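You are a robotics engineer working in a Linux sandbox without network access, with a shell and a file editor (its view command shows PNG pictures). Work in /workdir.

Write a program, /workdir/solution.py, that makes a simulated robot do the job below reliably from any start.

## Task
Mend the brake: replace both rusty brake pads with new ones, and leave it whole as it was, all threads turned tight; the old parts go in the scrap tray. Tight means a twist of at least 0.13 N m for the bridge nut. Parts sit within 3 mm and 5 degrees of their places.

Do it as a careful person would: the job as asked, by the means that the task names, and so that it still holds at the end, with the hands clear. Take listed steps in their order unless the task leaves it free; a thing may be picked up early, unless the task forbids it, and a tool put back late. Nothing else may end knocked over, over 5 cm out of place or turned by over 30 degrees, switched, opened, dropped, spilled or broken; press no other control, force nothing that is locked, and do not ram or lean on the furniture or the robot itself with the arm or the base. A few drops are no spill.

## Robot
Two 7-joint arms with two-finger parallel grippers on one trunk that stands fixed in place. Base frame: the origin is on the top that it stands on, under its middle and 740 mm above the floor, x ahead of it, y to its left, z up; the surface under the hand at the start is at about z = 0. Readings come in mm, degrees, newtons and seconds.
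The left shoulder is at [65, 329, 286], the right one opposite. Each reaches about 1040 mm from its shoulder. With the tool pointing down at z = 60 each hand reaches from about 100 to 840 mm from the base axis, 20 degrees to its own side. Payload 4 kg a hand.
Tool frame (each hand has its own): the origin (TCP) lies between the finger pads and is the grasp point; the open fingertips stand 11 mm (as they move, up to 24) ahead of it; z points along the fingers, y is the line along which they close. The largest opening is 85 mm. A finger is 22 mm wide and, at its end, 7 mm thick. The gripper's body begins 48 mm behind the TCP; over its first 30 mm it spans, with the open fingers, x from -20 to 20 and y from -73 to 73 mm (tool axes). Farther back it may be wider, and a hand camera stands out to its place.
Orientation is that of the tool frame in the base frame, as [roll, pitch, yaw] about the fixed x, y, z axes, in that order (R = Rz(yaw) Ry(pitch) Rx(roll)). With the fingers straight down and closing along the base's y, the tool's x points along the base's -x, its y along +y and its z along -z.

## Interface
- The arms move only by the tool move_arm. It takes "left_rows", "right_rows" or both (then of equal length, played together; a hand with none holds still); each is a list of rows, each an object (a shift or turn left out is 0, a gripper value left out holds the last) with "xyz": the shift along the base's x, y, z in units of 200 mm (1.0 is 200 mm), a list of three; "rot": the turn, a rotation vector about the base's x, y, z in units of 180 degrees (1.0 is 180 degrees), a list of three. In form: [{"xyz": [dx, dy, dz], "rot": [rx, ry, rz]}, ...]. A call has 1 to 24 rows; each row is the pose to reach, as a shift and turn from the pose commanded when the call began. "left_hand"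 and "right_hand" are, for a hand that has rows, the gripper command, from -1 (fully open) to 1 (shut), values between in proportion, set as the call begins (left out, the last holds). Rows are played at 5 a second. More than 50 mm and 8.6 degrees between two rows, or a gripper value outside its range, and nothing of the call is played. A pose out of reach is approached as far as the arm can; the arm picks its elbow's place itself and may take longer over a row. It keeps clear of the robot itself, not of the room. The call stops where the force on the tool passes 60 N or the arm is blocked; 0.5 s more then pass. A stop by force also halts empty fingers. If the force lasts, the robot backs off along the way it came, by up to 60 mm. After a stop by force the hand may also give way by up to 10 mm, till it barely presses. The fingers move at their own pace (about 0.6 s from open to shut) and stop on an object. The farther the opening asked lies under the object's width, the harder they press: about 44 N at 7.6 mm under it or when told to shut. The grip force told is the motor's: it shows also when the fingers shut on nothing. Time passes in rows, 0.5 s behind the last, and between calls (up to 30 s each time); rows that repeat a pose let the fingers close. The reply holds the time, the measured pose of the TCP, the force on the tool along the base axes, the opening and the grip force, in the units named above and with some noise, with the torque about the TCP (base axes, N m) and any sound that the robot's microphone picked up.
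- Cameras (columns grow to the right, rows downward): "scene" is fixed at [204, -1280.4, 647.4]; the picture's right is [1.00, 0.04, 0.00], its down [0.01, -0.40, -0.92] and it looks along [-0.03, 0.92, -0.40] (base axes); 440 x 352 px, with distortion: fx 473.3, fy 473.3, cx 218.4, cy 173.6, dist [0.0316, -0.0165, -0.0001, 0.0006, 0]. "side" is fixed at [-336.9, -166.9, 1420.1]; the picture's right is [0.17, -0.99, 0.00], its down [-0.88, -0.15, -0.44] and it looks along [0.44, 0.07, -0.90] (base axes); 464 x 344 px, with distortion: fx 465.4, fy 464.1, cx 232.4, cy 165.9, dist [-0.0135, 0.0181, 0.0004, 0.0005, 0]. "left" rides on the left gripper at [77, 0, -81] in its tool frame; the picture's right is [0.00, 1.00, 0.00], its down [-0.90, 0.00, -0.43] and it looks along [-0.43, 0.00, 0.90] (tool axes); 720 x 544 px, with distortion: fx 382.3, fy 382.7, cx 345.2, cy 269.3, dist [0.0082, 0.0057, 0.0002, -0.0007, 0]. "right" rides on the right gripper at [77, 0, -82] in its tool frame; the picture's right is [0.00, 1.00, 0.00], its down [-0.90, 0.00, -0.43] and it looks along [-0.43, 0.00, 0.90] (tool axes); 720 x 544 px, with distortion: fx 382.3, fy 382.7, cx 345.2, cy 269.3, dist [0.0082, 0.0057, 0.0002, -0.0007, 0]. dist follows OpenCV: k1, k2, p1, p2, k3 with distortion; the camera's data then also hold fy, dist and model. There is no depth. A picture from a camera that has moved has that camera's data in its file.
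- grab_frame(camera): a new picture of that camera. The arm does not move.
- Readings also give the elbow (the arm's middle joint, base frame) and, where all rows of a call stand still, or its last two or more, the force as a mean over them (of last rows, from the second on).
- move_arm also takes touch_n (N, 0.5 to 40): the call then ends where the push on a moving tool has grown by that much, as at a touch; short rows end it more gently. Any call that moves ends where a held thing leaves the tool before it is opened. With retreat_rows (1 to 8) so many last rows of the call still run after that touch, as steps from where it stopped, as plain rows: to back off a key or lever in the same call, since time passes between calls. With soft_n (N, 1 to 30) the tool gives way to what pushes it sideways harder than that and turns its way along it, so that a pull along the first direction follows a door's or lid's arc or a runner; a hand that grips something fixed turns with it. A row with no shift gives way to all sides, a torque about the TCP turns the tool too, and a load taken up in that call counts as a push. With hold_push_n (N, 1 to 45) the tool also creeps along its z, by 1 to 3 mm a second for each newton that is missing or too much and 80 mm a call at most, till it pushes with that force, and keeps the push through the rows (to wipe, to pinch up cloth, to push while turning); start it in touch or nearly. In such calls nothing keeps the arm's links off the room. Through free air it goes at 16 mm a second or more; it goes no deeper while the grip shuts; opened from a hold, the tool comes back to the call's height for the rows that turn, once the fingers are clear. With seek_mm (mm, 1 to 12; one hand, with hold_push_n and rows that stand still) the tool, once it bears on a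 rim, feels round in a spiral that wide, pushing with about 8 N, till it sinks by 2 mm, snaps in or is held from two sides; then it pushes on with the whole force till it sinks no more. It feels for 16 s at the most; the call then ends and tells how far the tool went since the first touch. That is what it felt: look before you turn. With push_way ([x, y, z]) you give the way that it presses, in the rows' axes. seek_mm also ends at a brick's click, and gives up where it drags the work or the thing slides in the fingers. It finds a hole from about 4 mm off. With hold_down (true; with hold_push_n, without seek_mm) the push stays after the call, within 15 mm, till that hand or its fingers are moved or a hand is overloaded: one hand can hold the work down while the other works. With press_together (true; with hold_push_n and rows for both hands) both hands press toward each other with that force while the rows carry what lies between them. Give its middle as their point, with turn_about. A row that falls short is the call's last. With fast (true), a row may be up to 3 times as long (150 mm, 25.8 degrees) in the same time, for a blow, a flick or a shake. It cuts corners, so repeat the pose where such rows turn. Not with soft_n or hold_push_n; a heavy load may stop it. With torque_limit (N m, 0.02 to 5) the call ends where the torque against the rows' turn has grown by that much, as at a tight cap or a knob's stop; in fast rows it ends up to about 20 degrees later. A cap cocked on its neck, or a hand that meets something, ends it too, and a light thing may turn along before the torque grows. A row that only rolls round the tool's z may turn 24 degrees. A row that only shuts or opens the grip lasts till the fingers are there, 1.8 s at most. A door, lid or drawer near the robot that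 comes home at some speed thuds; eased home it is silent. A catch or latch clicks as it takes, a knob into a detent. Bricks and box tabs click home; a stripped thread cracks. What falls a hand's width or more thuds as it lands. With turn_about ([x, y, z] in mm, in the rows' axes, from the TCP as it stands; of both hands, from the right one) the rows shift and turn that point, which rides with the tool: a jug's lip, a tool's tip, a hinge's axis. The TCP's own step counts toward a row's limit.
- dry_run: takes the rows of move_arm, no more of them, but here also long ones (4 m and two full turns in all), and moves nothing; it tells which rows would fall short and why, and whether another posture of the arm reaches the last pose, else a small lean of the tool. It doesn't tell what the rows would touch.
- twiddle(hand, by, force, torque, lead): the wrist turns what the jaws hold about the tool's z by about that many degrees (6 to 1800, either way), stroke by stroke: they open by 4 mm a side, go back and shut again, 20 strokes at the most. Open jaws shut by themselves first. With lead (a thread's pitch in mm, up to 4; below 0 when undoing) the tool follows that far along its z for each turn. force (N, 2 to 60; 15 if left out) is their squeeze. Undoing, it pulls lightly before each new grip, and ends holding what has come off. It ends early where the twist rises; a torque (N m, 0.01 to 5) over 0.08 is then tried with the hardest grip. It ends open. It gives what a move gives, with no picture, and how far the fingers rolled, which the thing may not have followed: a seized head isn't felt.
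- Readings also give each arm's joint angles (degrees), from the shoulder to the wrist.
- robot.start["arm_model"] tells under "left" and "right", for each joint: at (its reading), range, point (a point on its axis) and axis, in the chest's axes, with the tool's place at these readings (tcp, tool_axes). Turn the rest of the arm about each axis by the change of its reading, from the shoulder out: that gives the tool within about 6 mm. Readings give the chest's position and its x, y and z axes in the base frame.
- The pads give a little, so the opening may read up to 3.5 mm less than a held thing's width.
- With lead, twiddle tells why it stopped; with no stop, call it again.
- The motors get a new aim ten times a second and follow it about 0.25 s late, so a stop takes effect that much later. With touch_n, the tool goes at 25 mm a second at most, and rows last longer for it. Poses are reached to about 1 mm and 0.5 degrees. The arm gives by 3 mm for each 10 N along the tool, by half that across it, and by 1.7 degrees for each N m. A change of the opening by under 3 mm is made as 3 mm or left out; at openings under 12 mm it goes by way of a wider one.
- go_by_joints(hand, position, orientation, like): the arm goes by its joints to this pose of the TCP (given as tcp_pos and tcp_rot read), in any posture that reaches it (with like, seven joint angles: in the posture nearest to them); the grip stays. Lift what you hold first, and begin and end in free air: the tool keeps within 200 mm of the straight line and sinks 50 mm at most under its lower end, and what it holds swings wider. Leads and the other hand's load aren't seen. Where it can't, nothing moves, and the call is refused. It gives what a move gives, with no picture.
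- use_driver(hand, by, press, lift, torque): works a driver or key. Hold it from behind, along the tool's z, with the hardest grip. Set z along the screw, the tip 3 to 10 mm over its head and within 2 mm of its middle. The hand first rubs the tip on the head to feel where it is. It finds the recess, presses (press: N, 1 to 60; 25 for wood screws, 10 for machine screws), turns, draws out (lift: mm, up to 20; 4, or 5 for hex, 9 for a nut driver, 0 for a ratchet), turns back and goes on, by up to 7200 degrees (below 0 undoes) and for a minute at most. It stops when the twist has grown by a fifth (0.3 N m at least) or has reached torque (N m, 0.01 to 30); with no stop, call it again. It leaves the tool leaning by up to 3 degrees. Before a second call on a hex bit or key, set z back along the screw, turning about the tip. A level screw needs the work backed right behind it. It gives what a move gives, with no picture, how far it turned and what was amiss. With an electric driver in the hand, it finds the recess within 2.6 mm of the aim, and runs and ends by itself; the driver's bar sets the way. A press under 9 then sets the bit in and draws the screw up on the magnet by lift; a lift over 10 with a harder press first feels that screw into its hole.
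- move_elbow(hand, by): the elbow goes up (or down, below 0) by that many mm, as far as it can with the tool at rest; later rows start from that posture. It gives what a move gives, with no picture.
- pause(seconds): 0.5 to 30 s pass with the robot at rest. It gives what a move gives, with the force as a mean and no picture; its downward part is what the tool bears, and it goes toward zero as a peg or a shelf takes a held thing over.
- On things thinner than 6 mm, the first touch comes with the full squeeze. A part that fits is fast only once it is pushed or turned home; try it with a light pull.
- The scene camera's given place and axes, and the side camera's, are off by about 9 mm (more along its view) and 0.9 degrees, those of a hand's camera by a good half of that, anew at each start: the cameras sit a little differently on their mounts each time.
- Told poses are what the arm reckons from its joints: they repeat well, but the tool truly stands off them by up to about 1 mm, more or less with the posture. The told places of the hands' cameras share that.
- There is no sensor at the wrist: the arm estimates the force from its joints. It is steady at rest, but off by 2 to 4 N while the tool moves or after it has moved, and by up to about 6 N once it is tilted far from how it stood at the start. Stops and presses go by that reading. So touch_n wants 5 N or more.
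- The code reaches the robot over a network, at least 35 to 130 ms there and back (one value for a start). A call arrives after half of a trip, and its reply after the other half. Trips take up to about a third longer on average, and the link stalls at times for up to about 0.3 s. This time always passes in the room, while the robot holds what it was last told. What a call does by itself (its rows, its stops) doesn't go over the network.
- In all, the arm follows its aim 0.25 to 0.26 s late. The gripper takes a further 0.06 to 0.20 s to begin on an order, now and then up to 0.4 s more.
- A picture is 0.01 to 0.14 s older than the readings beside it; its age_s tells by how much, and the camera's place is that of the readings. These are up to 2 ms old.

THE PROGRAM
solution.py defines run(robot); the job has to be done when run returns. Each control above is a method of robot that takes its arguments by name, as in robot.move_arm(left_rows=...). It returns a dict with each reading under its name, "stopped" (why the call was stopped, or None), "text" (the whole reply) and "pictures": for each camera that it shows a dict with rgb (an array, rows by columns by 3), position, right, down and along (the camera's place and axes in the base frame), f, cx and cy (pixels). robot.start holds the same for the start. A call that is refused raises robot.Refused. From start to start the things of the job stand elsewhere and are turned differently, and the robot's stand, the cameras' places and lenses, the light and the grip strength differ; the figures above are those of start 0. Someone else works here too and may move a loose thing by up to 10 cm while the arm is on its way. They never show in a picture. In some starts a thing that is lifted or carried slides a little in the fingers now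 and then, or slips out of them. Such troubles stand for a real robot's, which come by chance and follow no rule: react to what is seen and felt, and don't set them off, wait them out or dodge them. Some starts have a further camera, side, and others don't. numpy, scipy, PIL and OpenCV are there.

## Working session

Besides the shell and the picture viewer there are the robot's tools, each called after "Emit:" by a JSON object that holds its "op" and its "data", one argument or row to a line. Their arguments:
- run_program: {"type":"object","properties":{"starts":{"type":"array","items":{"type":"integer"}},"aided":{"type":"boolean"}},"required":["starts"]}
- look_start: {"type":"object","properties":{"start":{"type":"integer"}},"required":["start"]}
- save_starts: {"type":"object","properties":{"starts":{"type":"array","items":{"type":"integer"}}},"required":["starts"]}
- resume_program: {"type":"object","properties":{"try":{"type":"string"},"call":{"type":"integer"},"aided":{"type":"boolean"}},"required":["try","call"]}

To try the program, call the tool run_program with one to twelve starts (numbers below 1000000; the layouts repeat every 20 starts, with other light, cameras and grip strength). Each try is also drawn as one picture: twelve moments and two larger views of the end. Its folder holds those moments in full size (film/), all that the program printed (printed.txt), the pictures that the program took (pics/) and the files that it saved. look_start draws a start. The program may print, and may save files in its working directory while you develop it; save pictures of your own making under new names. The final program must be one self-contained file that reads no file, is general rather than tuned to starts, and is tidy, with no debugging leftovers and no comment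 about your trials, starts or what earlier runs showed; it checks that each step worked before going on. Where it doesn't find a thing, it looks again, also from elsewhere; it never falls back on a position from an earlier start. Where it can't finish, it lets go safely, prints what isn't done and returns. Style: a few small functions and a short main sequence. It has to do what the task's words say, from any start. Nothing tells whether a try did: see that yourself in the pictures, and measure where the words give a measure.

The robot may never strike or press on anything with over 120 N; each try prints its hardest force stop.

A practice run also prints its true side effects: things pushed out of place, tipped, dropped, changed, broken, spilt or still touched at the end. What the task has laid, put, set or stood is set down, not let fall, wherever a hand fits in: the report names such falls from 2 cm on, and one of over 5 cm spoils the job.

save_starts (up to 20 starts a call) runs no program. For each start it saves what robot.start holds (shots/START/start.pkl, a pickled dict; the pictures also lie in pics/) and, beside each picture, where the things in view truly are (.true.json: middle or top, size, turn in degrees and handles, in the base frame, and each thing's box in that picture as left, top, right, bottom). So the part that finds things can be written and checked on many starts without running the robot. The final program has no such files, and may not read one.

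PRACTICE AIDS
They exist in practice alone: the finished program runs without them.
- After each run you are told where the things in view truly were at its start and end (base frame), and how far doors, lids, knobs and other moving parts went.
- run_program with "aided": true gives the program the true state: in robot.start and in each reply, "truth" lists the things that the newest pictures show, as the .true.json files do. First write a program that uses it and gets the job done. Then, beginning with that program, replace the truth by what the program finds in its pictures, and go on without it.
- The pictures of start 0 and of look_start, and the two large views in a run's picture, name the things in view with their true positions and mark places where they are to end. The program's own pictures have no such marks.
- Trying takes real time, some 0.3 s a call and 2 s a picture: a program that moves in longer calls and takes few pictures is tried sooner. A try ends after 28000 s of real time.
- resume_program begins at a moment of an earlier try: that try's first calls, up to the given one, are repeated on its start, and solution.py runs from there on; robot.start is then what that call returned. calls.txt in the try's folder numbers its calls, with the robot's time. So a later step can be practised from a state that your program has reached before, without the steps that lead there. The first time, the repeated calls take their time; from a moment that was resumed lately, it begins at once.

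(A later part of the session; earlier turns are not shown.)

```bash
cd /workdir && wc -l src/*.py && cat build.sh && cat src/a_geom.py src/b_shapes.py
```

```text
   81 src/a_geom.py
  203 src/b_shapes.py
  141 src/c_fit.py
  100 src/d_find.py
  173 src/e_arm.py
  288 src/f_bench.py
  394 src/g_job.py
  129 src/z_dev.py
 1509 total
cd /workdir; cat src/[a-g]_*.py > final.py; if [ "$1" = final ]; then cp final.py solution.py; else cat final.py src/z_dev.py > solution.py; fi; python3 -c "import ast;ast.parse(open('solution.py').read())"; wc -l solution.py
"""Mend the brake: strip the caliper, swap both pads, and build it up again.

Lengths are in mm and angles in degrees. Poses are 4 x 4 matrices. The brake's
frame lies on the table between the studs, x along the bridge, y toward the
bracket. A part's frame lies in the middle of its underside.
"""
import itertools
from collections import namedtuple
from functools import lru_cache

import cv2
import numpy as np
from scipy.ndimage import map_coordinates
from scipy.spatial import ConvexHull
from scipy.spatial.transform import Rotation

inv, norm = np.linalg.inv, np.linalg.norm


class Trouble(Exception):
    """A step did not work."""


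class Missing(Trouble):
    """A thing was sought everywhere in vain."""


# ---------------------------------------------------------------- poses

def wrap(angle, period=360):
    return (angle + period / 2) % period - period / 2


def moved(step):
    """The pose for a shift and a rotation vector, six numbers."""
    pose = np.eye(4)
    pose[:3, :3] = cv2.Rodrigues(np.radians(np.array(step[3:], float)))[0]
    pose[:3, 3] = step[:3]
    return pose


def step_of(pose):
    return np.r_[pose[:3, 3], Rotation.from_matrix(pose[:3, :3]).as_rotvec(degrees=True)]


def at(x=0, y=0, z=0, yaw=0):
    return moved((x, y, z, 0, 0, yaw))


def tool(x, y, z, heading=0, lean=0):
    """The tool pointing down, its camera toward heading, leaning about its closing line."""
    return at(x, y, z, heading) @ moved((0, 0, 0, 180, 0, 0)) @ moved((0, 0, 0, 0, lean, 0))


def nudged(pose, frame, step):
    """The pose after a step that is given in another frame's axes."""
    return frame @ moved(step) @ inv(frame) @ pose


def above(pose, height):
    return at(z=height) @ pose


def yaw_of(pose):
    return np.degrees(np.arctan2(pose[1, 0], pose[0, 0]))


def heading_of(pose):
    return np.degrees(np.arctan2(pose[0, 1], -pose[1, 1]))


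def lean_of(pose):
    return np.degrees(np.arccos(min(1, abs(pose[2, 2]))))


def apart(a, b):
    return norm(a[:2, 3] - b[:2, 3])


def place(pose, points):
    return np.asarray(points, float) @ pose[:3, :3].T + pose[:3, 3]


# ---------------------------------------------------------------- shapes

TINTS = {'red': (1, -.5, -.5), 'blue': (-.8, 0, .8), 'yellow': (.4, .4, -.8),
         'black': (-.4, -.4, -.4), 'not red': (-1, .5, .5)}


class Solid:
    """A convex piece. If it is drawn, its outline is sought where its tint falls off, or else at any edge."""

    def __init__(self, points, colour=None, drawn=True):
        self.points, self.colour, self.drawn = np.array(points, float), colour, drawn
        self.tint = TINTS.get(colour, (0, 0, 0))
        self.flat = np.ptp(self.points, axis=0).min() == 0
        self.planes = None if self.flat else np.unique(ConvexHull(self.points).equations.round(4), axis=0)

    def holds_any(self, points):
        return not self.flat and (points @ self.planes[:, :3].T + self.planes[:, 3] < -1).all(1).any()


def box(xs, ys, zs):
    return list(itertools.product(xs, ys, zs))


def ring(radius, z, x=0, y=0, sides=20):
    return [(x + radius * np.cos(a), y + radius * np.sin(a), z) for a in np.arange(sides) * 2 * np.pi / sides]


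def corners(shape):
    return np.vstack([solid.points for solid in shape])


def gripper_shape(opening):
    w = opening / 2
    tip = np.sqrt(57.15 ** 2 - (w - 5) ** 2) - 32.1
    return [Solid(np.array(points) * (1, side, 1)) for side in (-1, 1) for points in (
        box((-11, 11), (w, w + 7), (tip, tip - 38)) + box((-8, 8), [w + 16], (tip - 8, tip - 38)),
        box((-14, 14), (w + 2, w + 25), [tip - 33]) + box((-20, 20), (5, 75), [-60]))]


@lru_cache
def hand_points(opening):
    """Points all over the fingers, the camera and the wrist."""
    pieces = [solid.points for solid in gripper_shape(opening)]
    pieces += [box((55, 100), (-25, 25), (-115, -70)), box((-45, 45), (-60, 60), (-360, -85))]
    return np.vstack([np.linspace(a, b, 4) for piece in pieces for a, b in itertools.combinations(piece, 2)])


def pad_shape(colour):
    return [Solid(box((-30, 30), (-7, -2), (0, 40)), colour), Solid(box((-12, 12), (-7, -2), (40, 68)), colour),
            Solid(box((-27, 27), (-2, 7), (2, 38)))]


WRIST = (0, 0, -309)
STUDS = (-47, 47)
STAND = [Solid(box((-61.5, 61.5), (-41.3, 41.3), (104, 153.8)), 'red'),
         Solid(box((-30.8, 30.8), (-19.6, 19.6), [154]), 'not red'),
         Solid(box((-110.2, 110.2), (-70.2, 80.2), (0, 7.5)), 'black'),
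         Solid(box((-41, 41), (42, 56), (0, 140)), 'black', drawn=False),
         Solid(box((-72, 72), (-5, 5), (25, 125)), 'steel', drawn=False),
         *[Solid(ring(7, 7, x, 46, 8) + ring(7, 14, x, 46, 8), 'steel', drawn=False) for x in (-56, 56)],
         *[Solid(ring(4, 154, x) + ring(4, 179, x) + ring(3.3, 180, x), 'steel') for x in STUDS]]
BRIDGE = [Solid(box((-62, 62), (-11, 11), (0, 12)), 'black'), *[Solid(ring(5, 12, x)) for x in STUDS]]
CLIP = [Solid(box((-78, 78), (-10, 10), (0, 2)), 'steel'),
        *[Solid(box((s * 76, s * 78), (-10, 10), (0, 20)), 'steel') for s in (-1, 1)],
        *[Solid(ring(5, 2, x)) for x in STUDS]]
NUT = [Solid(ring(9.9, 0, sides=6) + ring(9.9, 20.5, sides=6)), Solid(box((-4.95, 4.95), [8.6], (.5, 20)), 'steel'),
       Solid(ring(9.9, 20.5, sides=6), 'steel'),
       Solid(ring(7, 19, sides=12) + ring(5.5, 22, sides=12) + ring(2, 24, sides=12), 'steel', drawn=False)]
TRAY = [Solid([p for x, y, _ in box((-75, 75), (-55, 55), [0])
               for p in ring(10, 35, x, y, 8) + ring(5, 0, x, y, 8)], 'yellow')]
TRAY_WALLS = [Solid(box(xs, ys, (0, 35))) for s in (-1, 1)
              for xs, ys in (((s * 79, s * 85), (-65, 65)), ((-85, 85), (s * 59, s * 65)))]

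NUT_SEATS = [at(x, 0, 168) for x in STUDS]
PAD_SEATS = [at(0, -12, 111), at(0, 12, 111, 180)]
CLIP_SEAT, BRIDGE_SEAT = at(z=154), at(z=156)
NUT_FREE = 175.5


# ---------------------------------------------------------------- parts, and the ways to hold them

Hold = namedtuple('Hold', 'pose width')
Rest = namedtuple('Rest', 'pose period holds')
ACROSS, ALONG = (0, 180), (90, 270)
LEANS, SLANTS = (0, -15, 15, -30, 30), (0, -20, 20, -40, 40, -50, 50)
PLAY = 12


def holds(x, y, floor, width, headings, leans=(0,)):
    """Tool poses with the fingertips at x and y and their lowest corner at the height floor."""
    return [Hold(tool(x, y, floor + 11 * (np.cos(slant) + abs(np.sin(slant))), heading, lean) @ at(z=-13), width)
            for heading in headings for lean, slant in zip(leans, np.radians(leans))]


class Part:
    """A thing of the job. It lies on the table (no holder), in the tray, sits on the stand, or rides in a hand.

    Its rests are the ways in which it can lie, upright first. Each is given by its roll, the turn after which
    it looks the same again, and the holds that take it there. Its seat guides it over its depth. Its lead
    tells how far the views favour its pose over the one turned end for end.
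    """

    def __init__(self, name, colour, shape, *rests, depth=0, body=None):
        self.name, self.colour, self.shape, self.depth, self.body = name, colour, shape, depth, body or shape
        self.holder, self.offset, self.seat, self.known, self.lead = None, None, None, False, 0
        self.rests = [Rest(self.rolled(roll), period, [Hold(inv(self.rolled(roll)) @ pose, w) for pose, w in grips])
                      for roll, period, grips in rests]
        self.low, self.high = corners(shape).min(0), corners(shape).max(0)
        self.size = (self.high - self.low).max()
        self.movable, self.long = bool(self.rests[0].holds), self.size > 100

    def rolled(self, roll, pitch=0):
        """The pose in which the part, turned so, touches the floor, centred unless it is upright."""
        pose = moved((0, 0, 0, roll, 0, 0)) @ moved((0, 0, 0, 0, pitch, 0))
        _, ys, zs = place(pose, corners(self.shape[:3])).T
        return at(0, -(ys.min() + ys.max()) / 2 * (roll != 0), -zs.min()) @ pose

    def tumbles(self):
        """Ways to lie askew."""
        pitches = (0, -15, 15) if self.long else (0, -30, 30, -60, 60, -90, 90)
        return [Rest(self.rolled(roll, pitch), 360, []) for roll in range(-90, 91, 30) for pitch in pitches]

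    def meets(self, points):
        points = place(inv(self.pose), points)
        points = points[((points > self.low) & (points < self.high)).all(1)]
        return any(solid.holds_any(points) for solid in self.body)

    @property
    def pose(self):
        return self.offset if self.holder is None else self.holder.pose @ self.offset

    def put(self, pose, holder=None):
        self.holder, self.offset, self.known = holder, pose if holder is None else inv(holder.pose) @ pose, True

    def lose(self):
        self.put(self.pose)
        self.known, self.lead = False, 0

    def rest_of(self, pose):
        return max(self.rests, key=lambda rest: rest.pose[2, :3] @ pose[2, :3])

    @property
    def rest(self):
        return self.rest_of(self.pose)

    @property
    def upright(self):
        return self.rest is self.rests[0]

    def tilt(self, pose):
        return lean_of(pose @ inv(self.rest_of(pose).pose))

    @property
    def level(self):
        return self.tilt(self.pose) < 3

    @property
    def holds(self):
        return [hold for rest in self.rests if rest is self.rest or self.tilt(self.pose) > 20 for hold in rest.holds]

    def base(self, pose):
        """The level frame right under the part in this pose."""
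        under = pose @ inv(self.rest_of(pose).pose)
        return at(*under[:3, 3], yaw_of(under))

    def either_way(self, pose):
        """This pose and, unless that is the same, the one turned end for end about the part's main piece."""
        middle = at(*place(pose, corners(self.shape[:2]).mean(0)))
        return [pose, nudged(pose, middle, (0, 0, 0, 0, 0, 180))][:1 + (self.rest_of(pose).period == 360)]

    def same(self, pose, other):
        """Whether the part lies about alike in these two poses."""
        steps = [step_of(inv(pose) @ alike) for alike in self.turns(other)]
        return any(norm(step[:3]) < 12 and norm(step[3:]) < 40 for step in steps)

    def turns(self, pose):
        """All poses in which the upright part looks as it does in this one."""
        return [pose @ at(yaw=yaw) for yaw in range(0, 360, self.rests[0].period)]


def make_nut():
    standing = holds(0, 0, 3.5, 17, range(0, 360, 60)) + holds(0, 0, 9, 17.2, range(0, 360, 60))
    lying = holds(0, -8, 2, 19.8, ALONG, SLANTS) + holds(0, -2.5, 2, 24, ACROSS, LEANS)
    lying += holds(-5, -2.5, 2, 24.2, ACROSS) + holds(5, -2.5, 2, 24.2, ACROSS)
    return Part('bridge nut', 'steel', NUT, (0, 60, standing), (90, 360, lying), depth=4.5)


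def make_bridge():
    return Part('bridge', 'black', BRIDGE, (0, 180, holds(-27, 0, 2, 22, [0]) + holds(27, 0, 2, 22, [180])),
                (90, 180, holds(0, 0, 13, 12, ACROSS)), depth=24)


def make_clip():
    return Part('clip', 'steel', CLIP, (0, 180, holds(-74, 0, 1.3, 20, [0]) + holds(74, 0, 1.3, 20, [180])),
                (90, 360, holds(0, 9, 13, 2, ACROSS)), (180, 180, holds(0, 0, 13, 20, ACROSS)), depth=26)


def make_pad(name, colour):
    standing = holds(0, -4.5, 47, 5, ACROSS, (*LEANS, -60, 60, -90, 90)) + holds(0, -4.5, 47, 24, ALONG, LEANS)
    return Part(name, colour, pad_shape(colour), (0, 360, standing), (90, 360, holds(0, -26, 1.2, 24, ALONG, SLANTS)),
                (-90, 360, holds(0, 26, 2, 24, ALONG, SLANTS)), depth=43)
```

```bash
cd /workdir && cat src/c_fit.py src/d_find.py
```

```text
# ---------------------------------------------------------------- fitting shapes to pictures

class View:
    """A picture of a hand camera, with the tool's pose and the things that may hide others."""

    def __init__(self, picture, arm):
        self.rgb = cv2.GaussianBlur(picture['rgb'].astype(np.float32), (0, 0), 0.8)
        self.focus = np.array([picture['f'], picture.get('fy', picture['f'])])
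        self.centre = np.array([picture['cx'], picture['cy']])
        self.dist = np.array(picture.get('dist', np.zeros(5)), float)
        self.arm, self.tool = arm, arm.pose
        self.hiders, self.masks = [(gripper_shape(arm.opening), self.tool)], None

    @property
    def camera(self):
        return self.tool @ self.arm.mount

    def project(self, points, camera=None):
        p = place(inv(self.camera if camera is None else camera), points)
        x, y = p[:, :2].T / np.maximum(p[:, 2], 1)
        k1, k2, p1, p2 = self.dist[:4]
        rr = np.minimum(x * x + y * y, 4)
        gain = 1 + k1 * rr + k2 * rr * rr + 2 * (p1 * y + p2 * x)
        return np.c_[x * gain + p2 * rr, y * gain + p1 * rr] * self.focus + self.centre

    def on_level(self, pixels, z):
        """Where the rays through these pixels meet the height z."""
        matrix = np.c_[np.diag([*self.focus, 0])[:, :2], [*self.centre, 1]]
        flat = cv2.undistortPoints(np.array(pixels, float).reshape(-1, 1, 2), matrix, self.dist)[:, 0]
        rays, eye = np.c_[flat, np.ones(len(flat))] @ self.camera[:3, :3].T, self.camera[:3, 3]
        return eye + rays * ((z - eye[2]) / np.minimum(rays[:, 2], -1e-3))[:, None]

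    def shows(self, pixels, margin=3):
        return np.all((pixels > margin) & (pixels < np.array(self.rgb.shape[1::-1]) - 1 - margin), axis=-1)

    def colours(self, pixels):
        where = np.moveaxis(pixels, -1, 0)[::-1]
        return np.stack([map_coordinates(self.rgb[..., c], where, order=1, mode='nearest') for c in range(3)], -1)

    def mask(self, colour):
        self.masks = self.masks or colour_masks(self.rgb)
        return self.masks[colour]

    def hidden(self, points, solids, pose, margin):
        points, eye = place(inv(pose), points), place(inv(pose), self.camera[:3, 3])
        result = np.zeros(len(points), bool)
        for planes in (s.planes for s in solids if not s.flat):
            start = points @ planes[:, :3].T + planes[:, 3] - margin
            slope = (eye - points) @ planes[:, :3].T + 1e-9
            enter = np.where(slope < 0, -start / slope, 0).max(1).clip(0)
            result |= enter < np.where(slope > 0, -start / slope, 1).min(1).clip(None, 1)
        return result

    def outline(self, shape, pose):
        """The shape's visible outline: points in its own frame, outward normals in the picture, tints."""
        found = []
        for solid in (s for s in shape if s.drawn):
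            pixels = self.project(place(pose, solid.points))
            loop = cv2.convexHull(pixels.astype(np.float32), returnPoints=False)[:, 0]
            sides = np.roll(pixels[loop], -1, 0) - pixels[loop]
            lengths = norm(sides, axis=1) + 1e-9
            count = int(np.clip(lengths.sum() / 3, 8, 160))
            along = (np.arange(count) + .5) * lengths.sum() / count
            i = np.searchsorted(lengths.cumsum(), along)
            share = ((lengths.cumsum()[i] - along) / lengths[i])[:, None]
            points = solid.points[loop[i]] * share + solid.points[np.roll(loop, -1)[i]] * (1 - share)
            world = place(pose, points)
            seen = self.shows(self.project(world))
            seen &= ~self.hidden(world, [s for s in shape if s is not solid], pose, -.2 if solid.flat else .2)
            nearer = world + (self.camera[:3, 3] - world) * .015
            for solids, where in self.hiders:
                seen &= ~self.hidden(nearer, solids, where, .8)
            normals = sides[i][:, ::-1] * (1, -1) / lengths[i, None]
            found.append(np.c_[points, normals, np.tile(solid.tint, (count, 1))][seen])
        return np.split(np.vstack(found), (3, 5), axis=1)

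    def contrast(self, pixels, normals, tints, gap=1.0):
        """How sharply the tint falls off across the outline at these pixels."""
        fall = self.colours(pixels - gap * normals) - self.colours(pixels + gap * normals)
        return np.where(tints.any(-1), (fall * tints).sum(-1), norm(fall, axis=-1) * .6)

    def edges(self, shape, pose, reach):
        """Outline points with the edge found within reach pixels of each, and how clear it is."""
        points, normals, tints = self.outline(shape, pose)
        offsets = np.arange(-reach - .5, reach + .6, .5)
        pixels = self.project(place(pose, points))
        rise = self.contrast(pixels[:, None] + offsets[:, None] * normals[:, None], normals[:, None], tints[:, None])
        before, here, after = rise[:, :-2], rise[:, 1:-1], rise[:, 2:]
        clear = np.where((here >= before) & (here > after), saturate(here), 0)
        i, k = np.arange(len(points)), (clear * np.exp(-.5 * (offsets[1:-1] / reach) ** 2)).argmax(1)
        shift = offsets[k + 1] + (.25 * (after - before) / (2 * here - before - after + 1e-6))[i, k].clip(-.25, .25)
        return points, normals, pixels + shift[:, None] * normals, clear[i, k]


def saturate(contrast):
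    return np.maximum(contrast - 4, 0) / (np.maximum(contrast - 4, 0) + 8)


def sweep(view, shape, pose, frame, spans):
    """The pose, within these spans of the frame's axes, whose outline lies best on edges."""
    points, normals, tints = (a[::1 + len(a) // 120] for a in view.outline(shape, pose))
    if len(points) < 8:
        return pose
    pixels, spans = view.project(place(pose, points)), np.array(spans)
    free = np.flatnonzero(spans)
    rates = np.array([view.project(place(nudged(pose, frame, np.eye(6)[k]), points)) - pixels for k in free])
    counts = (np.abs(rates).mean(1).max(1) * spans[free] / 1.5).clip(1, 8).astype(int)
    steps = np.array(list(itertools.product(*[np.linspace(-1, 1, 2 * n + 1) for n in counts])))
    scores = saturate(view.contrast(pixels + np.tensordot(steps * spans[free], rates, 1), normals, tints, 1.5))
    best = np.zeros(6)
    best[free] = steps[(scores.mean(1) - .03 * (steps ** 2).sum(1)).argmax()]
    return nudged(pose, frame, best * spans)


def fit(views, shape, pose, frame, spread, mount_spread=(0,) * 6, starts=None):
    """Refine a pose, and the camera's mount if asked; give the share of its outline that lies on edges, and it."""
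    arm = views[0].arm
    scale, origin, mount = np.r_[spread, mount_spread], pose, arm.mount
    free, state = np.flatnonzero(scale), np.zeros(12)

    def misses(state):
        where, camera = nudged(origin, frame, state[:6]), mount @ moved(state[6:])
        return np.concatenate([((view.project(place(where, points), view.tool @ camera) - edge) * normals).sum(1)
                               for view, (points, normals, edge, _) in zip(views, matches)])

    for reach in (4, 4, 3, 2):
        matches = [view.edges(shape, start, reach) for view, start in zip(views, starts or [pose] * len(views))]
        clear = np.concatenate([match[3] for match in matches])
        if len(clear) < 12:
            return 0., pose
        miss, change = misses(state), np.zeros(len(free))
        rates = np.array([(misses(state + .05 * np.eye(12)[k]) - miss) / .05 for k in free]).T
        for width in np.geomspace(40 if starts else reach, reach / 4, 7):
            weighted = rates.T * clear / (1 + ((miss + rates @ change) / width) ** 2) ** 2 / 4
            change = -np.linalg.solve(weighted @ rates + np.diag(scale[free] ** -2.),
                                      weighted @ miss + state[free] / scale[free] ** 2)
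        state[free] += change
        pose, arm.mount, starts = nudged(origin, frame, state[:6]), mount @ moved(state[6:]), None
    return np.sum((np.abs(misses(state)) < 1) & (clear > .3)) / (len(clear) + 10), pose


# ---------------------------------------------------------------- finding things by their colour

def colour_masks(sharp):
    """The pixels of each colour. Green is the table's; steel is grey that stands out from what is round it."""
    rgb = cv2.GaussianBlur(sharp, (0, 0), 1) + 2
    around = cv2.medianBlur(rgb.clip(1, 255).astype(np.uint8), 71).astype(np.float32)
    r, g, b = np.moveaxis(rgb / rgb[..., 1:2], -1, 0)
    light = rgb[..., 1]
    greenish = (r < .96) & (b < .98) & (light > 50)
    table = np.median(np.dstack([r, light, b])[greenish], 0) if greenish.sum() > 500 else (.86, 125, .85)
    redder, bluer = r - table[0], b - table[2]
    green = (.7 * redder + .3 * bluer < .075) & (np.abs(.3 * redder - .7 * bluer) < .15) & (light > 25)
    bright = ~green & (light > 1.3 * around[..., 1])
    unlike = ~green & (np.abs(r - around[..., 0] / around[..., 1]) > .07) & (light > .7 * table[1])
    glint = sharp.mean(2) > 1.2 * np.maximum(cv2.medianBlur(sharp.mean(2).astype(np.uint8), 15), .8 * table[1])
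    return {'green': green & ~glint,
            'red': (r > 1.47) & (np.abs(1 - b) < .13 * r) & (r * light > 45),
            'rust': (r > 1.27) & (r < 1.8) & (b > .64) & (b < .88),
            'blue': (r < .76 * b) & (b > 1.18) & (b * light > 35),
            'yellow': (b < .47) & (r < 1.67) & (light > 45),
            'black': ~green & (r < 1.25) & (light < .85 * table[1]),
            'steel': (r < 1.35) & (b > .6) & (b < 1.3) & (bright | unlike | glint)}


def paint(canvas, polygons, value):
    for pixels in polygons:
        cv2.fillConvexPoly(canvas, cv2.convexHull((pixels * 16).astype(np.int32)), value, shift=4)
    return canvas


def stencil(view, part, pose, scale):
    """Weights that reward a part's colour on it and punish it round it, and their corner in the scaled picture."""
    eye = place(inv(pose), view.camera[:3, 3])
    solids = sorted(part.shape, key=lambda solid: -norm(solid.points.mean(0) - eye))
    hulls = [view.project(place(pose, solid.points)) * scale for solid in solids]
    mirrors = [solid.flat and np.ptp(place(pose, solid.points)[:, 2]) > 4 for solid in solids]
    coloured = [solid.colour == part.colour and not mirror for solid, mirror in zip(solids, mirrors)]
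    own = np.vstack(list(itertools.compress(hulls, coloured)))
    corner = np.floor(own.min(0)) - 6
    inside = np.zeros((own.max(0) - corner + 7).astype(int).clip(13, 200)[::-1], np.float32)
    for hull, value in zip(hulls, coloured):
        paint(inside, [hull - corner], int(value))
    rim = cv2.dilate(inside, np.ones((9, 9))) - cv2.dilate(inside, np.ones((3, 3)))
    return inside / max(inside.sum(), 1) - rim / max(rim.sum(), 1), corner.astype(int)


def patches(view, colour):
    """The mask of a colour, undecided on known things of that colour; the size and middle of each patch in it."""
    known = paint(np.zeros(view.rgb.shape[:2], np.uint8), [
        view.project(place(pose, solid.points)) for index, (shape, pose) in enumerate(view.hiders)
        for solid in shape if index == 0 or solid.colour == colour], 1)
    mask = np.where(cv2.dilate(known, np.ones((3, 3))), .5, view.mask(colour)).astype(np.float32)
    joined = cv2.morphologyEx((mask == 1).astype(np.uint8), cv2.MORPH_CLOSE, np.ones((5, 5)))
    _, _, stats, centres = cv2.connectedComponentsWithStats(joined)
    return mask, stats[1:], centres[1:]


def guesses(view, part, rests, floor, wanted):
    """Rough poses of a part on a floor with their scores, one for each rest and each patch at a wanted place."""
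    mask, stats, centres = patches(view, part.colour)
    points = corners([solid for solid in part.shape if solid.colour == part.colour])
    middle, size, found = (points.min(0) + points.max(0)) / 2, np.ptp(points, axis=0).max(), []
    for rest, (stat, centre) in itertools.product(rests, zip(stats, centres)):
        level = floor + place(rest.pose, middle)[2]
        spot = view.on_level([centre], level)[0]
        span = size * view.focus[0] / norm(spot - view.camera[:3, 3])
        if not .3 < stat[2:4].max() / span < 3 or stat[4] < max(20, span ** 2 / 100) or not wanted(spot):
            continue
        scale = min(1, 80 / span)
        small = np.pad(cv2.resize(mask, None, fx=scale, fy=scale, interpolation=cv2.INTER_AREA), 400,
                       constant_values=.5)
        reach, tried = int(span * scale * .6), []
        for yaw in range(0, rest.period, 5 if part.long else 10):
            turn = at(z=floor, yaw=yaw) @ rest.pose
            pose = at(*(spot - place(turn, middle))[:2]) @ turn
            weights, corner = stencil(view, part, pose, scale)
            left, top = (corner + 400 - reach).clip(0, np.array(small.shape[::-1]) - 300)
            area = small[top:top + weights.shape[0] + 2 * reach, left:left + weights.shape[1] + 2 * reach]
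            _, score, _, offset = cv2.minMaxLoc(cv2.matchTemplate(area, weights, cv2.TM_CCORR))
            pixel = centre + (np.array(offset) - reach) / scale
            tried.append((score, at(*(view.on_level([pixel], level)[0] - spot)[:2]) @ pose))
        found.append(max(tried, key=lambda t: t[0]))
    return found


def cover(view, part, pose):
    """How well the part's colour in the picture agrees with this pose, from -1 to 1."""
    weights, corner = stencil(view, part, pose, 1)
    size = np.array(weights.shape[::-1])
    middle = tuple(corner + (size - 1) / 2)
    return (weights * cv2.getRectSubPix(patches(view, part.colour)[0], tuple(size), middle)).sum()


def bore(view, pose):
    """How plainly a lying nut shows its dark bore where this pose has it; below zero if it is missing there."""
    eye = place(inv(pose), view.camera[:3, 3])
    light = np.median(view.colours(view.project(place(pose, ring(2.2, 0))))) / np.median(view.rgb[::8, ::8])
    return max(0, -eye[2] / norm(eye)) * max(-1, 1 - 2 * light)
```

```bash
cd /workdir && cat src/e_arm.py
```

```text
# ---------------------------------------------------------------- moving an arm

CROSSING = 235


class Arm:
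    def __init__(self, robot, side, readings):
        self.robot, self.side, self.readings = robot, side, readings
        self.sign = 1 if side == 'left' else -1
        self.shoulder = np.add(readings['arm_model'][side]['point'][1], readings['chest position'])
        picture, camera = readings['pictures'][side], np.eye(4)
        camera[:3] = np.column_stack([picture[key] for key in ('right', 'down', 'along', 'position')])
        self.mount = inv(self.pose) @ moved(step_of(camera))
        self.calibrated, self.resting, self.load = False, False, None

    def read(self, name):
        return np.array(self.readings[f'{self.side}_{name}'], float)

    @property
    def pose(self):
        turn = Rotation.from_euler('xyz', self.read('tcp_rot'), degrees=True).as_rotvec(degrees=True)
        return moved(np.r_[self.read('tcp_pos'), turn])

    @property
    def opening(self):
        return float(self.read('gripper_width'))

    def look(self):
        return View(self.robot.grab_frame(camera=self.side)['pictures'][self.side], self)

    def bearing(self, pose):
        x, y = place(pose, WRIST)[:2] - self.shoulder[:2]
        return np.degrees(np.arctan2(y, x))

    def twist(self, pose):
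        """How far the wrist is rolled from the middle of its range in this pose."""
        return wrap(heading_of(pose) - self.bearing(pose))

    def strain(self, pose):
        """How awkward a pose is for this arm; infinite where it is out of reach."""
        wrist, twist = place(pose, WRIST) - self.shoulder, abs(self.twist(pose))
        to_other = norm(place(pose, WRIST)[:2] - self.shoulder[:2] * (1, -1))
        if not 245 < norm(wrist) < 728 or norm(wrist[:2]) < 150 or to_other < 130:
            return np.inf
        cramped = max(0, 270 - norm(wrist[:2])) + max(0, 220 - to_other)
        return max(0, norm(wrist) - 690) + cramped + max(twist / 20, twist - 115)

    def path(self, goals, stride=48, swing=8.2):
        """Poses along straight lines through the goals, turning the way that the wrist has room for."""
        start, poses = self.pose, []
        rolled = -self.sign * self.read('joint angles')[6]
        twist = rolled + wrap(self.twist(start) - rolled)
        for goal in goals:
            turn = wrap(heading_of(goal) - heading_of(start))
            twist += turn - wrap(self.bearing(goal) - self.bearing(start))
            if abs(twist) > 185 and (abs(turn) > 35 or apart(goal, start) > 60):
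                turn, twist = turn - 360 * np.sign(twist), twist - 360 * np.sign(twist)
            shift, lean = goal[:3, 3] - start[:3, 3], step_of(at(yaw=-turn) @ goal @ inv(start))[3:]
            count = int(max(norm(shift) / stride, np.hypot(turn, norm(lean)) / swing)) + 1
            for share in np.arange(1, count + 1) / count:
                poses.append(at(yaw=turn * share) @ moved(np.r_[0, 0, 0, lean * share]) @ start)
                poses[-1][:3, 3] = start[:3, 3] + shift * share
            start = goal
        return poses

    def steps_to(self, poses):
        here = self.pose
        return [np.r_[pose[:3, 3] - here[:3, 3], step_of(pose @ inv(here))[3:]] for pose in poses]

    def rows(self, steps):
        return {f'{self.side}_rows': [{'xyz': (s[:3] / 200).tolist(), 'rot': (s[3:] / 180).tolist()} for s in steps]}

    def play(self, steps, opening=None, **limits):
        """Play one call. Tells whether it was stopped; raises if the load is lost."""
        if opening is not None:
            limits[f'{self.side}_hand'] = float(np.clip(1 - 2 * opening / 85, -1, 1))
        width = self.opening
        try:
            self.readings.update(self.robot.move_arm(**self.rows(steps), **limits))
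        except self.robot.Refused as refusal:
            raise Trouble(f'a move was refused: {refusal}')
        stopped = self.readings['stopped']
        if self.load and (self.opening < width / 2 or 'left the tool' in (stopped or '')):
            part, self.load = self.load, None
            part.lose()
            raise Trouble(f'the {part.name} slipped out of the fingers')
        return bool(stopped)

    def reaches(self, goals):
        rows = self.rows(self.steps_to(self.path(goals, 400, 60)))
        try:
            return 'every row is in reach' in self.robot.dry_run(**rows)['text']
        except self.robot.Refused:
            return False

    def go(self, *goals, opening=None, slack=4):
        poses = self.path(goals)
        while poses:
            now, poses = poses[:21], poses[21:]
            stopped = self.play(self.steps_to(now), opening)
            miss = self.steps_to(now[-1:])[0]
            if stopped and slack < 10 or norm(miss[:3]) > slack or norm(miss[3:]) > slack:
                raise Trouble(f'the {self.side} arm did not get to {now[-1][:3, 3].round()}')

    def clear(self, pose, load=()):
        """This pose, raised where need be till the fingers and these points in them pass over all on the table."""
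        lowest = place(pose, [(0, 0, 25), *load])[:, 2].min()
        return above(pose, max(0, CROSSING - lowest))

    def route(self, start, goal, load=()):
        """Up, across and down."""
        if apart(start, goal) < 15:
            return [goal]
        raised = [(self.clear(pose, load), pose) for pose in (start, goal)]
        return [high for high, pose in raised if high[2, 3] > pose[2, 3] + 2] + [goal]

    @property
    def load_points(self):
        return place(self.load.offset, corners(self.load.shape)) if self.load else ()

    def travel(self, goal, opening=None):
        self.go(*self.route(self.pose, goal, self.load_points), opening=opening)

    def shift(self, rise=0., turn=0., wait=0, hold=0, **options):
        """Move along and about the vertical, standing still for some rows before or after."""
        count = int(abs(turn) / 23.5) + 1
        shares = [0] * wait + list(np.arange(1, count + 1) / count) + [1] * hold
        return self.play([share * np.array([0, 0, rise, 0, 0, turn]) for share in shares], **options)

    def feel_to(self, height, force, stride=4, line=(0, 0, 1)):
        """Move along a line to this height of the TCP, or till something stops it twice. Gives the height left."""
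        for _ in range(5):
            before = self.pose[2, 3]
            way = np.r_[line, 0, 0, 0] * (height - before) / line[2]
            count = min(int(norm(way) / stride) + 1, 23)
            self.play(np.linspace(way / count, way, count), touch_n=force)
            if abs(self.pose[2, 3] - height) < 1.5 or abs(self.pose[2, 3] - before) < 1:
                break
        return abs(height - self.pose[2, 3])

    def grip(self, opening):
        self.shift(opening=opening)
        return self.opening

    def rise(self, height):
        """Go up to this height, drawing the hand in where it would be out of reach there."""
        if self.pose[2, 3] < height - 2:
            goal = above(self.pose, height - self.pose[2, 3])
            wrist = place(goal, WRIST) - self.shoulder
            share = np.sqrt(700 ** 2 - wrist[2] ** 2) / norm(wrist[:2])
            self.go(at(*wrist[:2] * min(0, share - 1)) @ goal, slack=200)

    def unwind(self):
        """Go by the joints to a plain posture, high over the table."""
        self.rise(380)
        try:
            self.readings.update(self.robot.go_by_joints(
                hand=self.side, position=[310, self.sign * 200, 450], orientation=[180, 0, -self.sign * 25],
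                like=[30, 0, 0, 85, 0, 95, 0]))
        except self.robot.Refused as refusal:
            print(refusal)

    def fold(self, resting):
        """Swing the hand over its own shoulder, out of the other arm's way or back to the table."""
        way = [tool(x, self.sign * y, 460, self.sign * 40) for x, y in ((290, 220), (130, 400), (-150, 640))]
        if resting and not self.resting:
            self.unwind()
            self.go(*way, slack=200)
        elif self.resting and not resting:
            self.go(*way[1::-1], slack=200)
        self.resting = resting
```

```bash
cd /workdir && cat src/f_bench.py
```

```text
# ---------------------------------------------------------------- the bench: knowing where things are

LEVEL = (3, 3, .5, 0, 0, 4)
GOOD, LIKELY, SURE, MOST_LEAD = .45, .85, 1.2, .4
WALL, WORK_AREA = 415, np.array([(-400, -150), (330, 300)])
CELL, MAP_CORNER, MAP_SIZE = 5, np.array([-200, -700]), (220, 280)


def cells(points):
    """The row and column of each point on the map of the table."""
    return ((np.asarray(points)[..., :2] - MAP_CORNER) / CELL).round().astype(int).clip(0, np.subtract(MAP_SIZE, 1))


def best(found):
    return sorted(found, key=lambda item: -item[0])


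class Bench:
    def __init__(self, robot):
        readings = dict(robot.start)
        self.arms = [Arm(robot, side, readings) for side in ('left', 'right')]
        self.stand = Part('brake', 'red', STAND, (0, 360, []))
        self.tray = Part('scrap tray', 'yellow', TRAY, (0, 180, []), body=TRAY_WALLS)
        self.nuts, self.bridge, self.clip = [make_nut(), make_nut()], make_bridge(), make_clip()
        self.old_pads = [make_pad('rusty pad', 'rust') for _ in range(2)]
        self.new_pads = [make_pad('new pad', 'blue') for _ in range(2)]
        self.parts = [self.stand, self.tray, self.bridge, self.clip, *self.nuts, *self.old_pads, *self.new_pads]
        self.bare = np.zeros(MAP_SIZE, bool)

    def others(self, part):
        return [p for p in self.parts if p.known and p is not part and (part.known or p.holder is not part)]

    def seat(self, part, seat):
        part.seat, part.lead = seat, MOST_LEAD
        part.put(self.stand.pose @ seat, self.stand)

    def match(self, view, part, pose, spans=(5, 5, 0, 0, 0, 4), spread=LEVEL, frame=None):
        """Fit a part near a pose; gives how well it fits, and the pose."""
        view.hiders[1:] = [(p.body, p.pose) for p in self.others(part)]
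        frame = part.base(pose) if frame is None else frame
        return fit([view], part.shape, sweep(view, part.shape, pose, frame, spans), frame, spread)

    def refit(self, view, part):
        """Fit a part about where it was. It is turned end for end once the views so far favour that."""
        def rate(found):
            return found[0] + cover(view, part, found[1]) / 2

        if part.rest.period == 60:
            slack = .01 if part.holder is self.stand else 4
            spans, spread = (slack, slack, 0, 0, 0, 10), (slack, slack, .4, 0, 0, 20)
            return max((self.match(view, part, part.pose @ at(yaw=yaw), spans, spread) for yaw in (0, -20, 20)),
                       key=rate)
        fits = [self.match(view, part, pose) for pose in part.either_way(part.pose)]
        rates = [bore(view, found[1]) if part.shape is NUT else rate(found) for found in fits]
        lead = part.lead + rates[0] - rates[-1]
        part.lead = min(abs(lead), MOST_LEAD)
        return fits[0 if lead >= 0 else -1]

    def track(self, view, part):
        """Update the pose of a part from a view. It is a trouble if it no longer lies about as it did."""
        if part.holder:
            self.track(view, part.holder)
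        seated, before = part.holder is self.stand, part.pose
        if seated and part.shape is not NUT:
            return
        quality, pose = self.refit(view, part)
        score = quality + cover(view, part, pose)
        if quality < .6 and score < SURE and not seated:
            near = part.base(before)[:3, 3]
            for rival, other in self.search(view, part, near, 150, part.rests, near[2:], 0)[:1]:
                if rival > max(LIKELY, score + .2) and not part.same(other, pose):
                    score, pose, part.lead = rival, other, 0
        if quality > GOOD or score > LIKELY:
            part.put(pose, part.holder)
        elif not seated and (part.shape is not NUT or quality < .25):
            part.lose()
        if not part.known or not part.same(before, part.pose):
            raise Trouble(f'the {part.name} does not lie as it did')

    def track_load(self, view):
        """Update how the carried part sits in the fingers, in which it may have slid down or drooped."""
        arm, part = self.arm, self.arm.load
        frame = at(*arm.pose[:3, 3], heading_of(arm.pose))
        lever = place(inv(frame) @ part.pose, corners(part.shape[:1]).mean(0))[0]
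        spans, spread = (2, 0, 2, 0, 4, 0), (1, .3, 2, .3, 3, .3)
        if part.shape is NUT:
            spans, spread = (0, 0, 2, 0, 0, 0), (.2, .2, 2, 0, 0, 0)
        fits = [self.match(view, part, nudged(part.pose, frame, (0, 0, -slide, 0, droop * np.sign(lever), 0)),
                           spans, spread, frame)
                for slide in (0, -4, 4, -8, 8, 12, 16) for droop in (0, 8)[:1 + (abs(lever) > 20)]]
        quality, pose = max(fits, key=lambda f: f[0] + .1 * (f is fits[0]))
        if quality > GOOD:
            part.put(pose, arm)

    def sits(self, view, part):
        """Whether a view shows a part down in its seat, neither gone nor standing proud."""
        self.track(view, self.stand)
        home, *proud = [self.match(view, part, above(part.pose, gap), (1, 1, 0, 0, 0, 0), (1, 1, 1, 0, 0, 1))[0]
                        for gap in (0, 8, 16)]
        return home > max(.35, max(proud) - .15)

    def search(self, view, part, near, reach, rests, floors=(0, 154), play=5):
        """Look for a part near a place, within some play of these floors. Gives scores and poses, the best first."""
        def wanted(spot):
            on_stand = spot[2] < 154 or norm(spot[:2] - self.stand.pose[:2, 3]) < 90
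            return on_stand and norm(spot[:2] - near[:2]) < reach and self.beyond(spot) < 110

        view.hiders[1:] = [(p.body, p.pose) for p in self.others(part)]
        slack, found = [min(5, part.size / 16)] * 2, []
        for floor in floors[:1 + part.movable]:
            for score, guess in best(guesses(view, part, rests, floor, wanted))[:8]:
                tilt = [10 * (part.tilt(guess) > 3)] * 2
                for pose in part.either_way(guess)[:2 - any(tilt)] if score > .2 else ():
                    quality, pose = self.match(view, part, pose, (*slack, 0, 0, 0, 8), (*slack, play, *tilt, 5))
                    found.append((quality + cover(view, part, pose), pose))
        return best(found)

    def nearest_inside(self, point):
        """The place nearest to a point in the area round the brake where the hands may roam."""
        return place(self.stand.pose, (*place(inv(self.stand.pose), point)[:2].clip(*WORK_AREA), 0))[:2]

    def beyond(self, point):
        return 0 if self.stand.offset is None else norm(point[:2] - self.nearest_inside(point))

    def in_tray(self, part, pose):
        return self.tray.known and all(np.abs(place(inv(self.tray.pose), part.base(pose)[:3, 3])) < (79, 59, 30))

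    def floors(self, part, pose):
        """The heights of all that a part may lie on at this place."""
        x, y, _ = place(inv(self.stand.pose), part.base(pose)[:3, 3])
        if part.movable and abs(x) < 110 and -70 < y < 80:
            return 7.5, 154
        if part.movable and self.in_tray(part, pose):
            return 4,
        return (0, 8, 22) if part in self.new_pads else (0,)

    def fit_both(self, views, part, pose):
        """Fit a part to two views, lying level on some floor or else askew. Gives a score and the pose."""
        starts = [pose, max((self.match(views[1], part, pose, (span, span, 0, 0, 0, 0)) for span in (1, 5, 12)),
                            key=lambda f: f[0] + cover(views[1], part, f[1]))[1]]
        tilt = 10 * (part.shape is not NUT and part.movable)
        spread = (5, 5, 20, tilt * (not part.long or part.tilt(pose) > 3), tilt, 5)
        rival, askew = fit(views, part.shape, pose, part.base(pose), spread, starts=starts)
        base = part.base(askew)
        gap = min((base[2, 3] - floor for floor in self.floors(part, askew)), key=abs)
        base[2, 3] -= gap
        quality, pose = fit(views, part.shape, base @ part.rest_of(askew).pose, base, (3, 3, 0, 0, 0, 4))
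        lowest = place(askew, corners(part.shape))[:, 2].min()
        if part.movable and rival > quality + .12 and lowest > -5 and (gap > 8 or part.tilt(askew) > 4):
            quality, pose = rival, askew
        else:
            quality = max(quality, rival - .02 * abs(gap) - .02 * part.tilt(askew))
        return quality + np.mean([cover(view, part, pose) for view in views]), pose

    def measure(self, part, near):
        """Look closer at a part from two sides. Gives a score and its pose."""
        views, found = [self.look_down(near, 290, side) for side in (50, -50)], [(0, at(*near))]
        for rests in [part.rests, part.tumbles()][:1 + (part.movable and part.shape is not NUT)]:
            if best(found)[0][0] < SURE:
                roughs = self.search(views[0], part, near, 60, rests)
                found += [self.fit_both(views, part, pose) for _, pose in roughs[:6]]
        return best(found)[0]

    def meets_wall(self, pose):
        return place(inv(self.stand.pose) @ pose, hand_points(85))[:, 1].max() > WALL

    def can_go(self, goals):
        return not any(map(self.meets_wall, self.arm.path(goals))) and self.arm.reaches(goals)

    def look_down(self, point, height, aside=0):
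        """A view from over a point of the table, or from as near to it as the arm gets with ease."""
        arm, spot = self.arm, self.nearest_inside(point)
        for share in (0, .2, .4, .6, 1):
            x, y = spot + share * ((330, arm.sign * 70) - spot) + aside * self.stand.pose[:2, 1]
            poses = [tool(x, y, height, yaw_of(self.stand.pose) + turn) for turn in (0, 180, 90, 270)]
            for cost, pose in best((-arm.strain(pose) - 10 * (i > 1), pose) for i, pose in enumerate(poses)):
                if cost > -50 and place(inv(pose), point)[0] < 60 and self.can_go(arm.route(arm.pose, pose)):
                    arm.travel(pose, None if arm.load else 85)
                    return self.chart(arm.look())
        arm.unwind()
        return arm.look()

    def chart(self, view):
        """Note on the map where a view from high up shows bare table."""
        if view.tool[2, 3] > 350:
            points = np.c_[np.argwhere(np.ones(MAP_SIZE)) * CELL + MAP_CORNER, np.zeros(self.bare.size)]
            ahead = place(inv(view.camera), points)[:, 2] > 100
            pixels = view.project(points)
            seen = ahead & view.shows(pixels) & ~view.hidden(points, *view.hiders[0], 2)
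            self.bare[seen.reshape(MAP_SIZE)] = view.mask('green')[tuple(pixels[seen].astype(int).T[::-1])]
        return view

    def footprints(self, parts):
        outlines = [cells(place(p.pose, corners(p.shape)))[:, ::-1] for p in parts if p.known]
        return paint(np.zeros(MAP_SIZE, np.uint8), outlines, 1)

    def big_things(self):
        """The map of all that stands on the table or round it, leaving out small things."""
        _, labels, stats, _ = cv2.connectedComponentsWithStats((~self.bare).astype(np.uint8))
        return ~self.bare & (stats[labels, 4] > 250)

    def scan(self, part):
        """Look for a part where it was last, then from other places and lower down, then with the other hand."""
        places = list(place(self.stand.pose, [(230, 0, 0), (-170, 80, 0), (0, 0, 0), (0, 220, 0), (250, -100, 0),
                                              (-250, 220, 0), (-100, -130, 0)]))
        if part is self.tray:
            places.insert(0, places.pop(1))
        if part.offset is not None:
            places.insert(0, part.pose[:3, 3])
        found = [(0, at())]
        for arm, height in itertools.product([self.arm] if self.arm.load else self.arms_in_turn(), (400, 290)):
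            self.use(arm)
            for point in places:
                for score, rough in self.search(self.look_down(point, height), part, point, 500, part.rests)[:3]:
                    if score > .6 and all(apart(rough, pose) > 20 for _, pose in found):
                        found.append(self.measure(part, part.base(rough)[:3, 3]))
                    if found[-1][0] > SURE - .25 * (part.shape is NUT):
                        return found[-1][1]
            if best(found)[0][0] > LIKELY:
                return best(found)[0][1]

    def find(self, part):
        """Make sure of where a part is. One that slipped where its seat still guided it is first felt for there."""
        if part.known:
            return
        seat = None if part.seat is None else self.stand.pose @ part.seat

        def over_seat(pose, low, high):
            return seat is not None and apart(pose, seat) < 6 and low < pose[2, 3] - seat[2, 3] < high

        pose = None if over_seat(part.pose, 1, part.depth + 15) else self.scan(part)
        if seat is not None and (pose is None or over_seat(pose, -20, 8) and part.tilt(pose) < 3):
            self.seat(part, part.seat)
        elif pose is None:
            raise Missing(f'the {part.name} is nowhere to be seen')
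        else:
            part.put(pose)

    def find_brake(self):
        for x, y, heading in ((290, 20, 0), (260, 0, -90), (250, -150, -45), (280, 180, -45)):
            self.arm.travel(tool(x, y, 450, heading), 85)
            for score, pose in self.search(self.arm.look(), self.stand, (x, y), 1000, self.stand.rests)[:1]:
                if score > .85:
                    self.stand.put(pose)
                    for part, seat in zip([self.clip, self.bridge, *self.nuts, *self.old_pads],
                                          [CLIP_SEAT, BRIDGE_SEAT, *NUT_SEATS, *PAD_SEATS]):
                        self.seat(part, seat)
                    return
        raise Trouble('the brake is nowhere to be seen')

    def calibrate(self):
        """Learn how the hand's camera sits on its mount, from views of the brake all round."""
        arm, stand = self.arm, self.stand
        views, starts = [], []
        spots = sorted((stand.pose @ at(yaw=turn) @ tool(-25, 0, 275) for turn in range(0, 360, 90)), key=arm.strain)
        spots = sorted(spots[:3], key=arm.twist, reverse=arm.twist(arm.pose) > 0)
        for spot in [above(spots[0], 110)] + spots:
            arm.travel(spot, 85)
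            views.append(arm.look())
            views[-1].hiders[1:] = [(p.body, p.pose) for p in self.others(stand)]
            rough = sweep(views[-1], STAND, stand.pose, stand.pose, (16, 16, 0, 0, 0, 0))
            starts.append(self.match(views[-1], stand, rough, (4, 4, 0, 0, 0, 2), (5, 5, 6, 1, 1, 2),
                                     above(stand.pose, 154))[1])
        flat, told = at(*stand.pose[:2, 3], 0, yaw_of(stand.pose)), arm.mount
        quality, pose = fit(views, STAND, flat, flat, (20, 20, 0, 0, 0, 5), (5, 5, 6, 1, 1, 1), starts)
        if quality < .6:
            arm.mount = told
            raise Trouble(f'the views of the {arm.side} camera do not agree')
        stand.put(pose)
        arm.calibrated = True

    def arms_in_turn(self):
        return sorted(self.arms, key=lambda arm: arm is not self.arm)

    def use(self, arm):
        """Make this the working arm, the other resting. Unless it carries something, it takes a plain posture."""
        self.arms[1 - self.arms.index(arm)].fold(True)
        self.arm = arm
        arm.fold(False)
        if not arm.load:
            arm.unwind()
        if self.stand.offset is None:
            self.find_brake()
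        if not arm.calibrated:
            self.calibrate()
```

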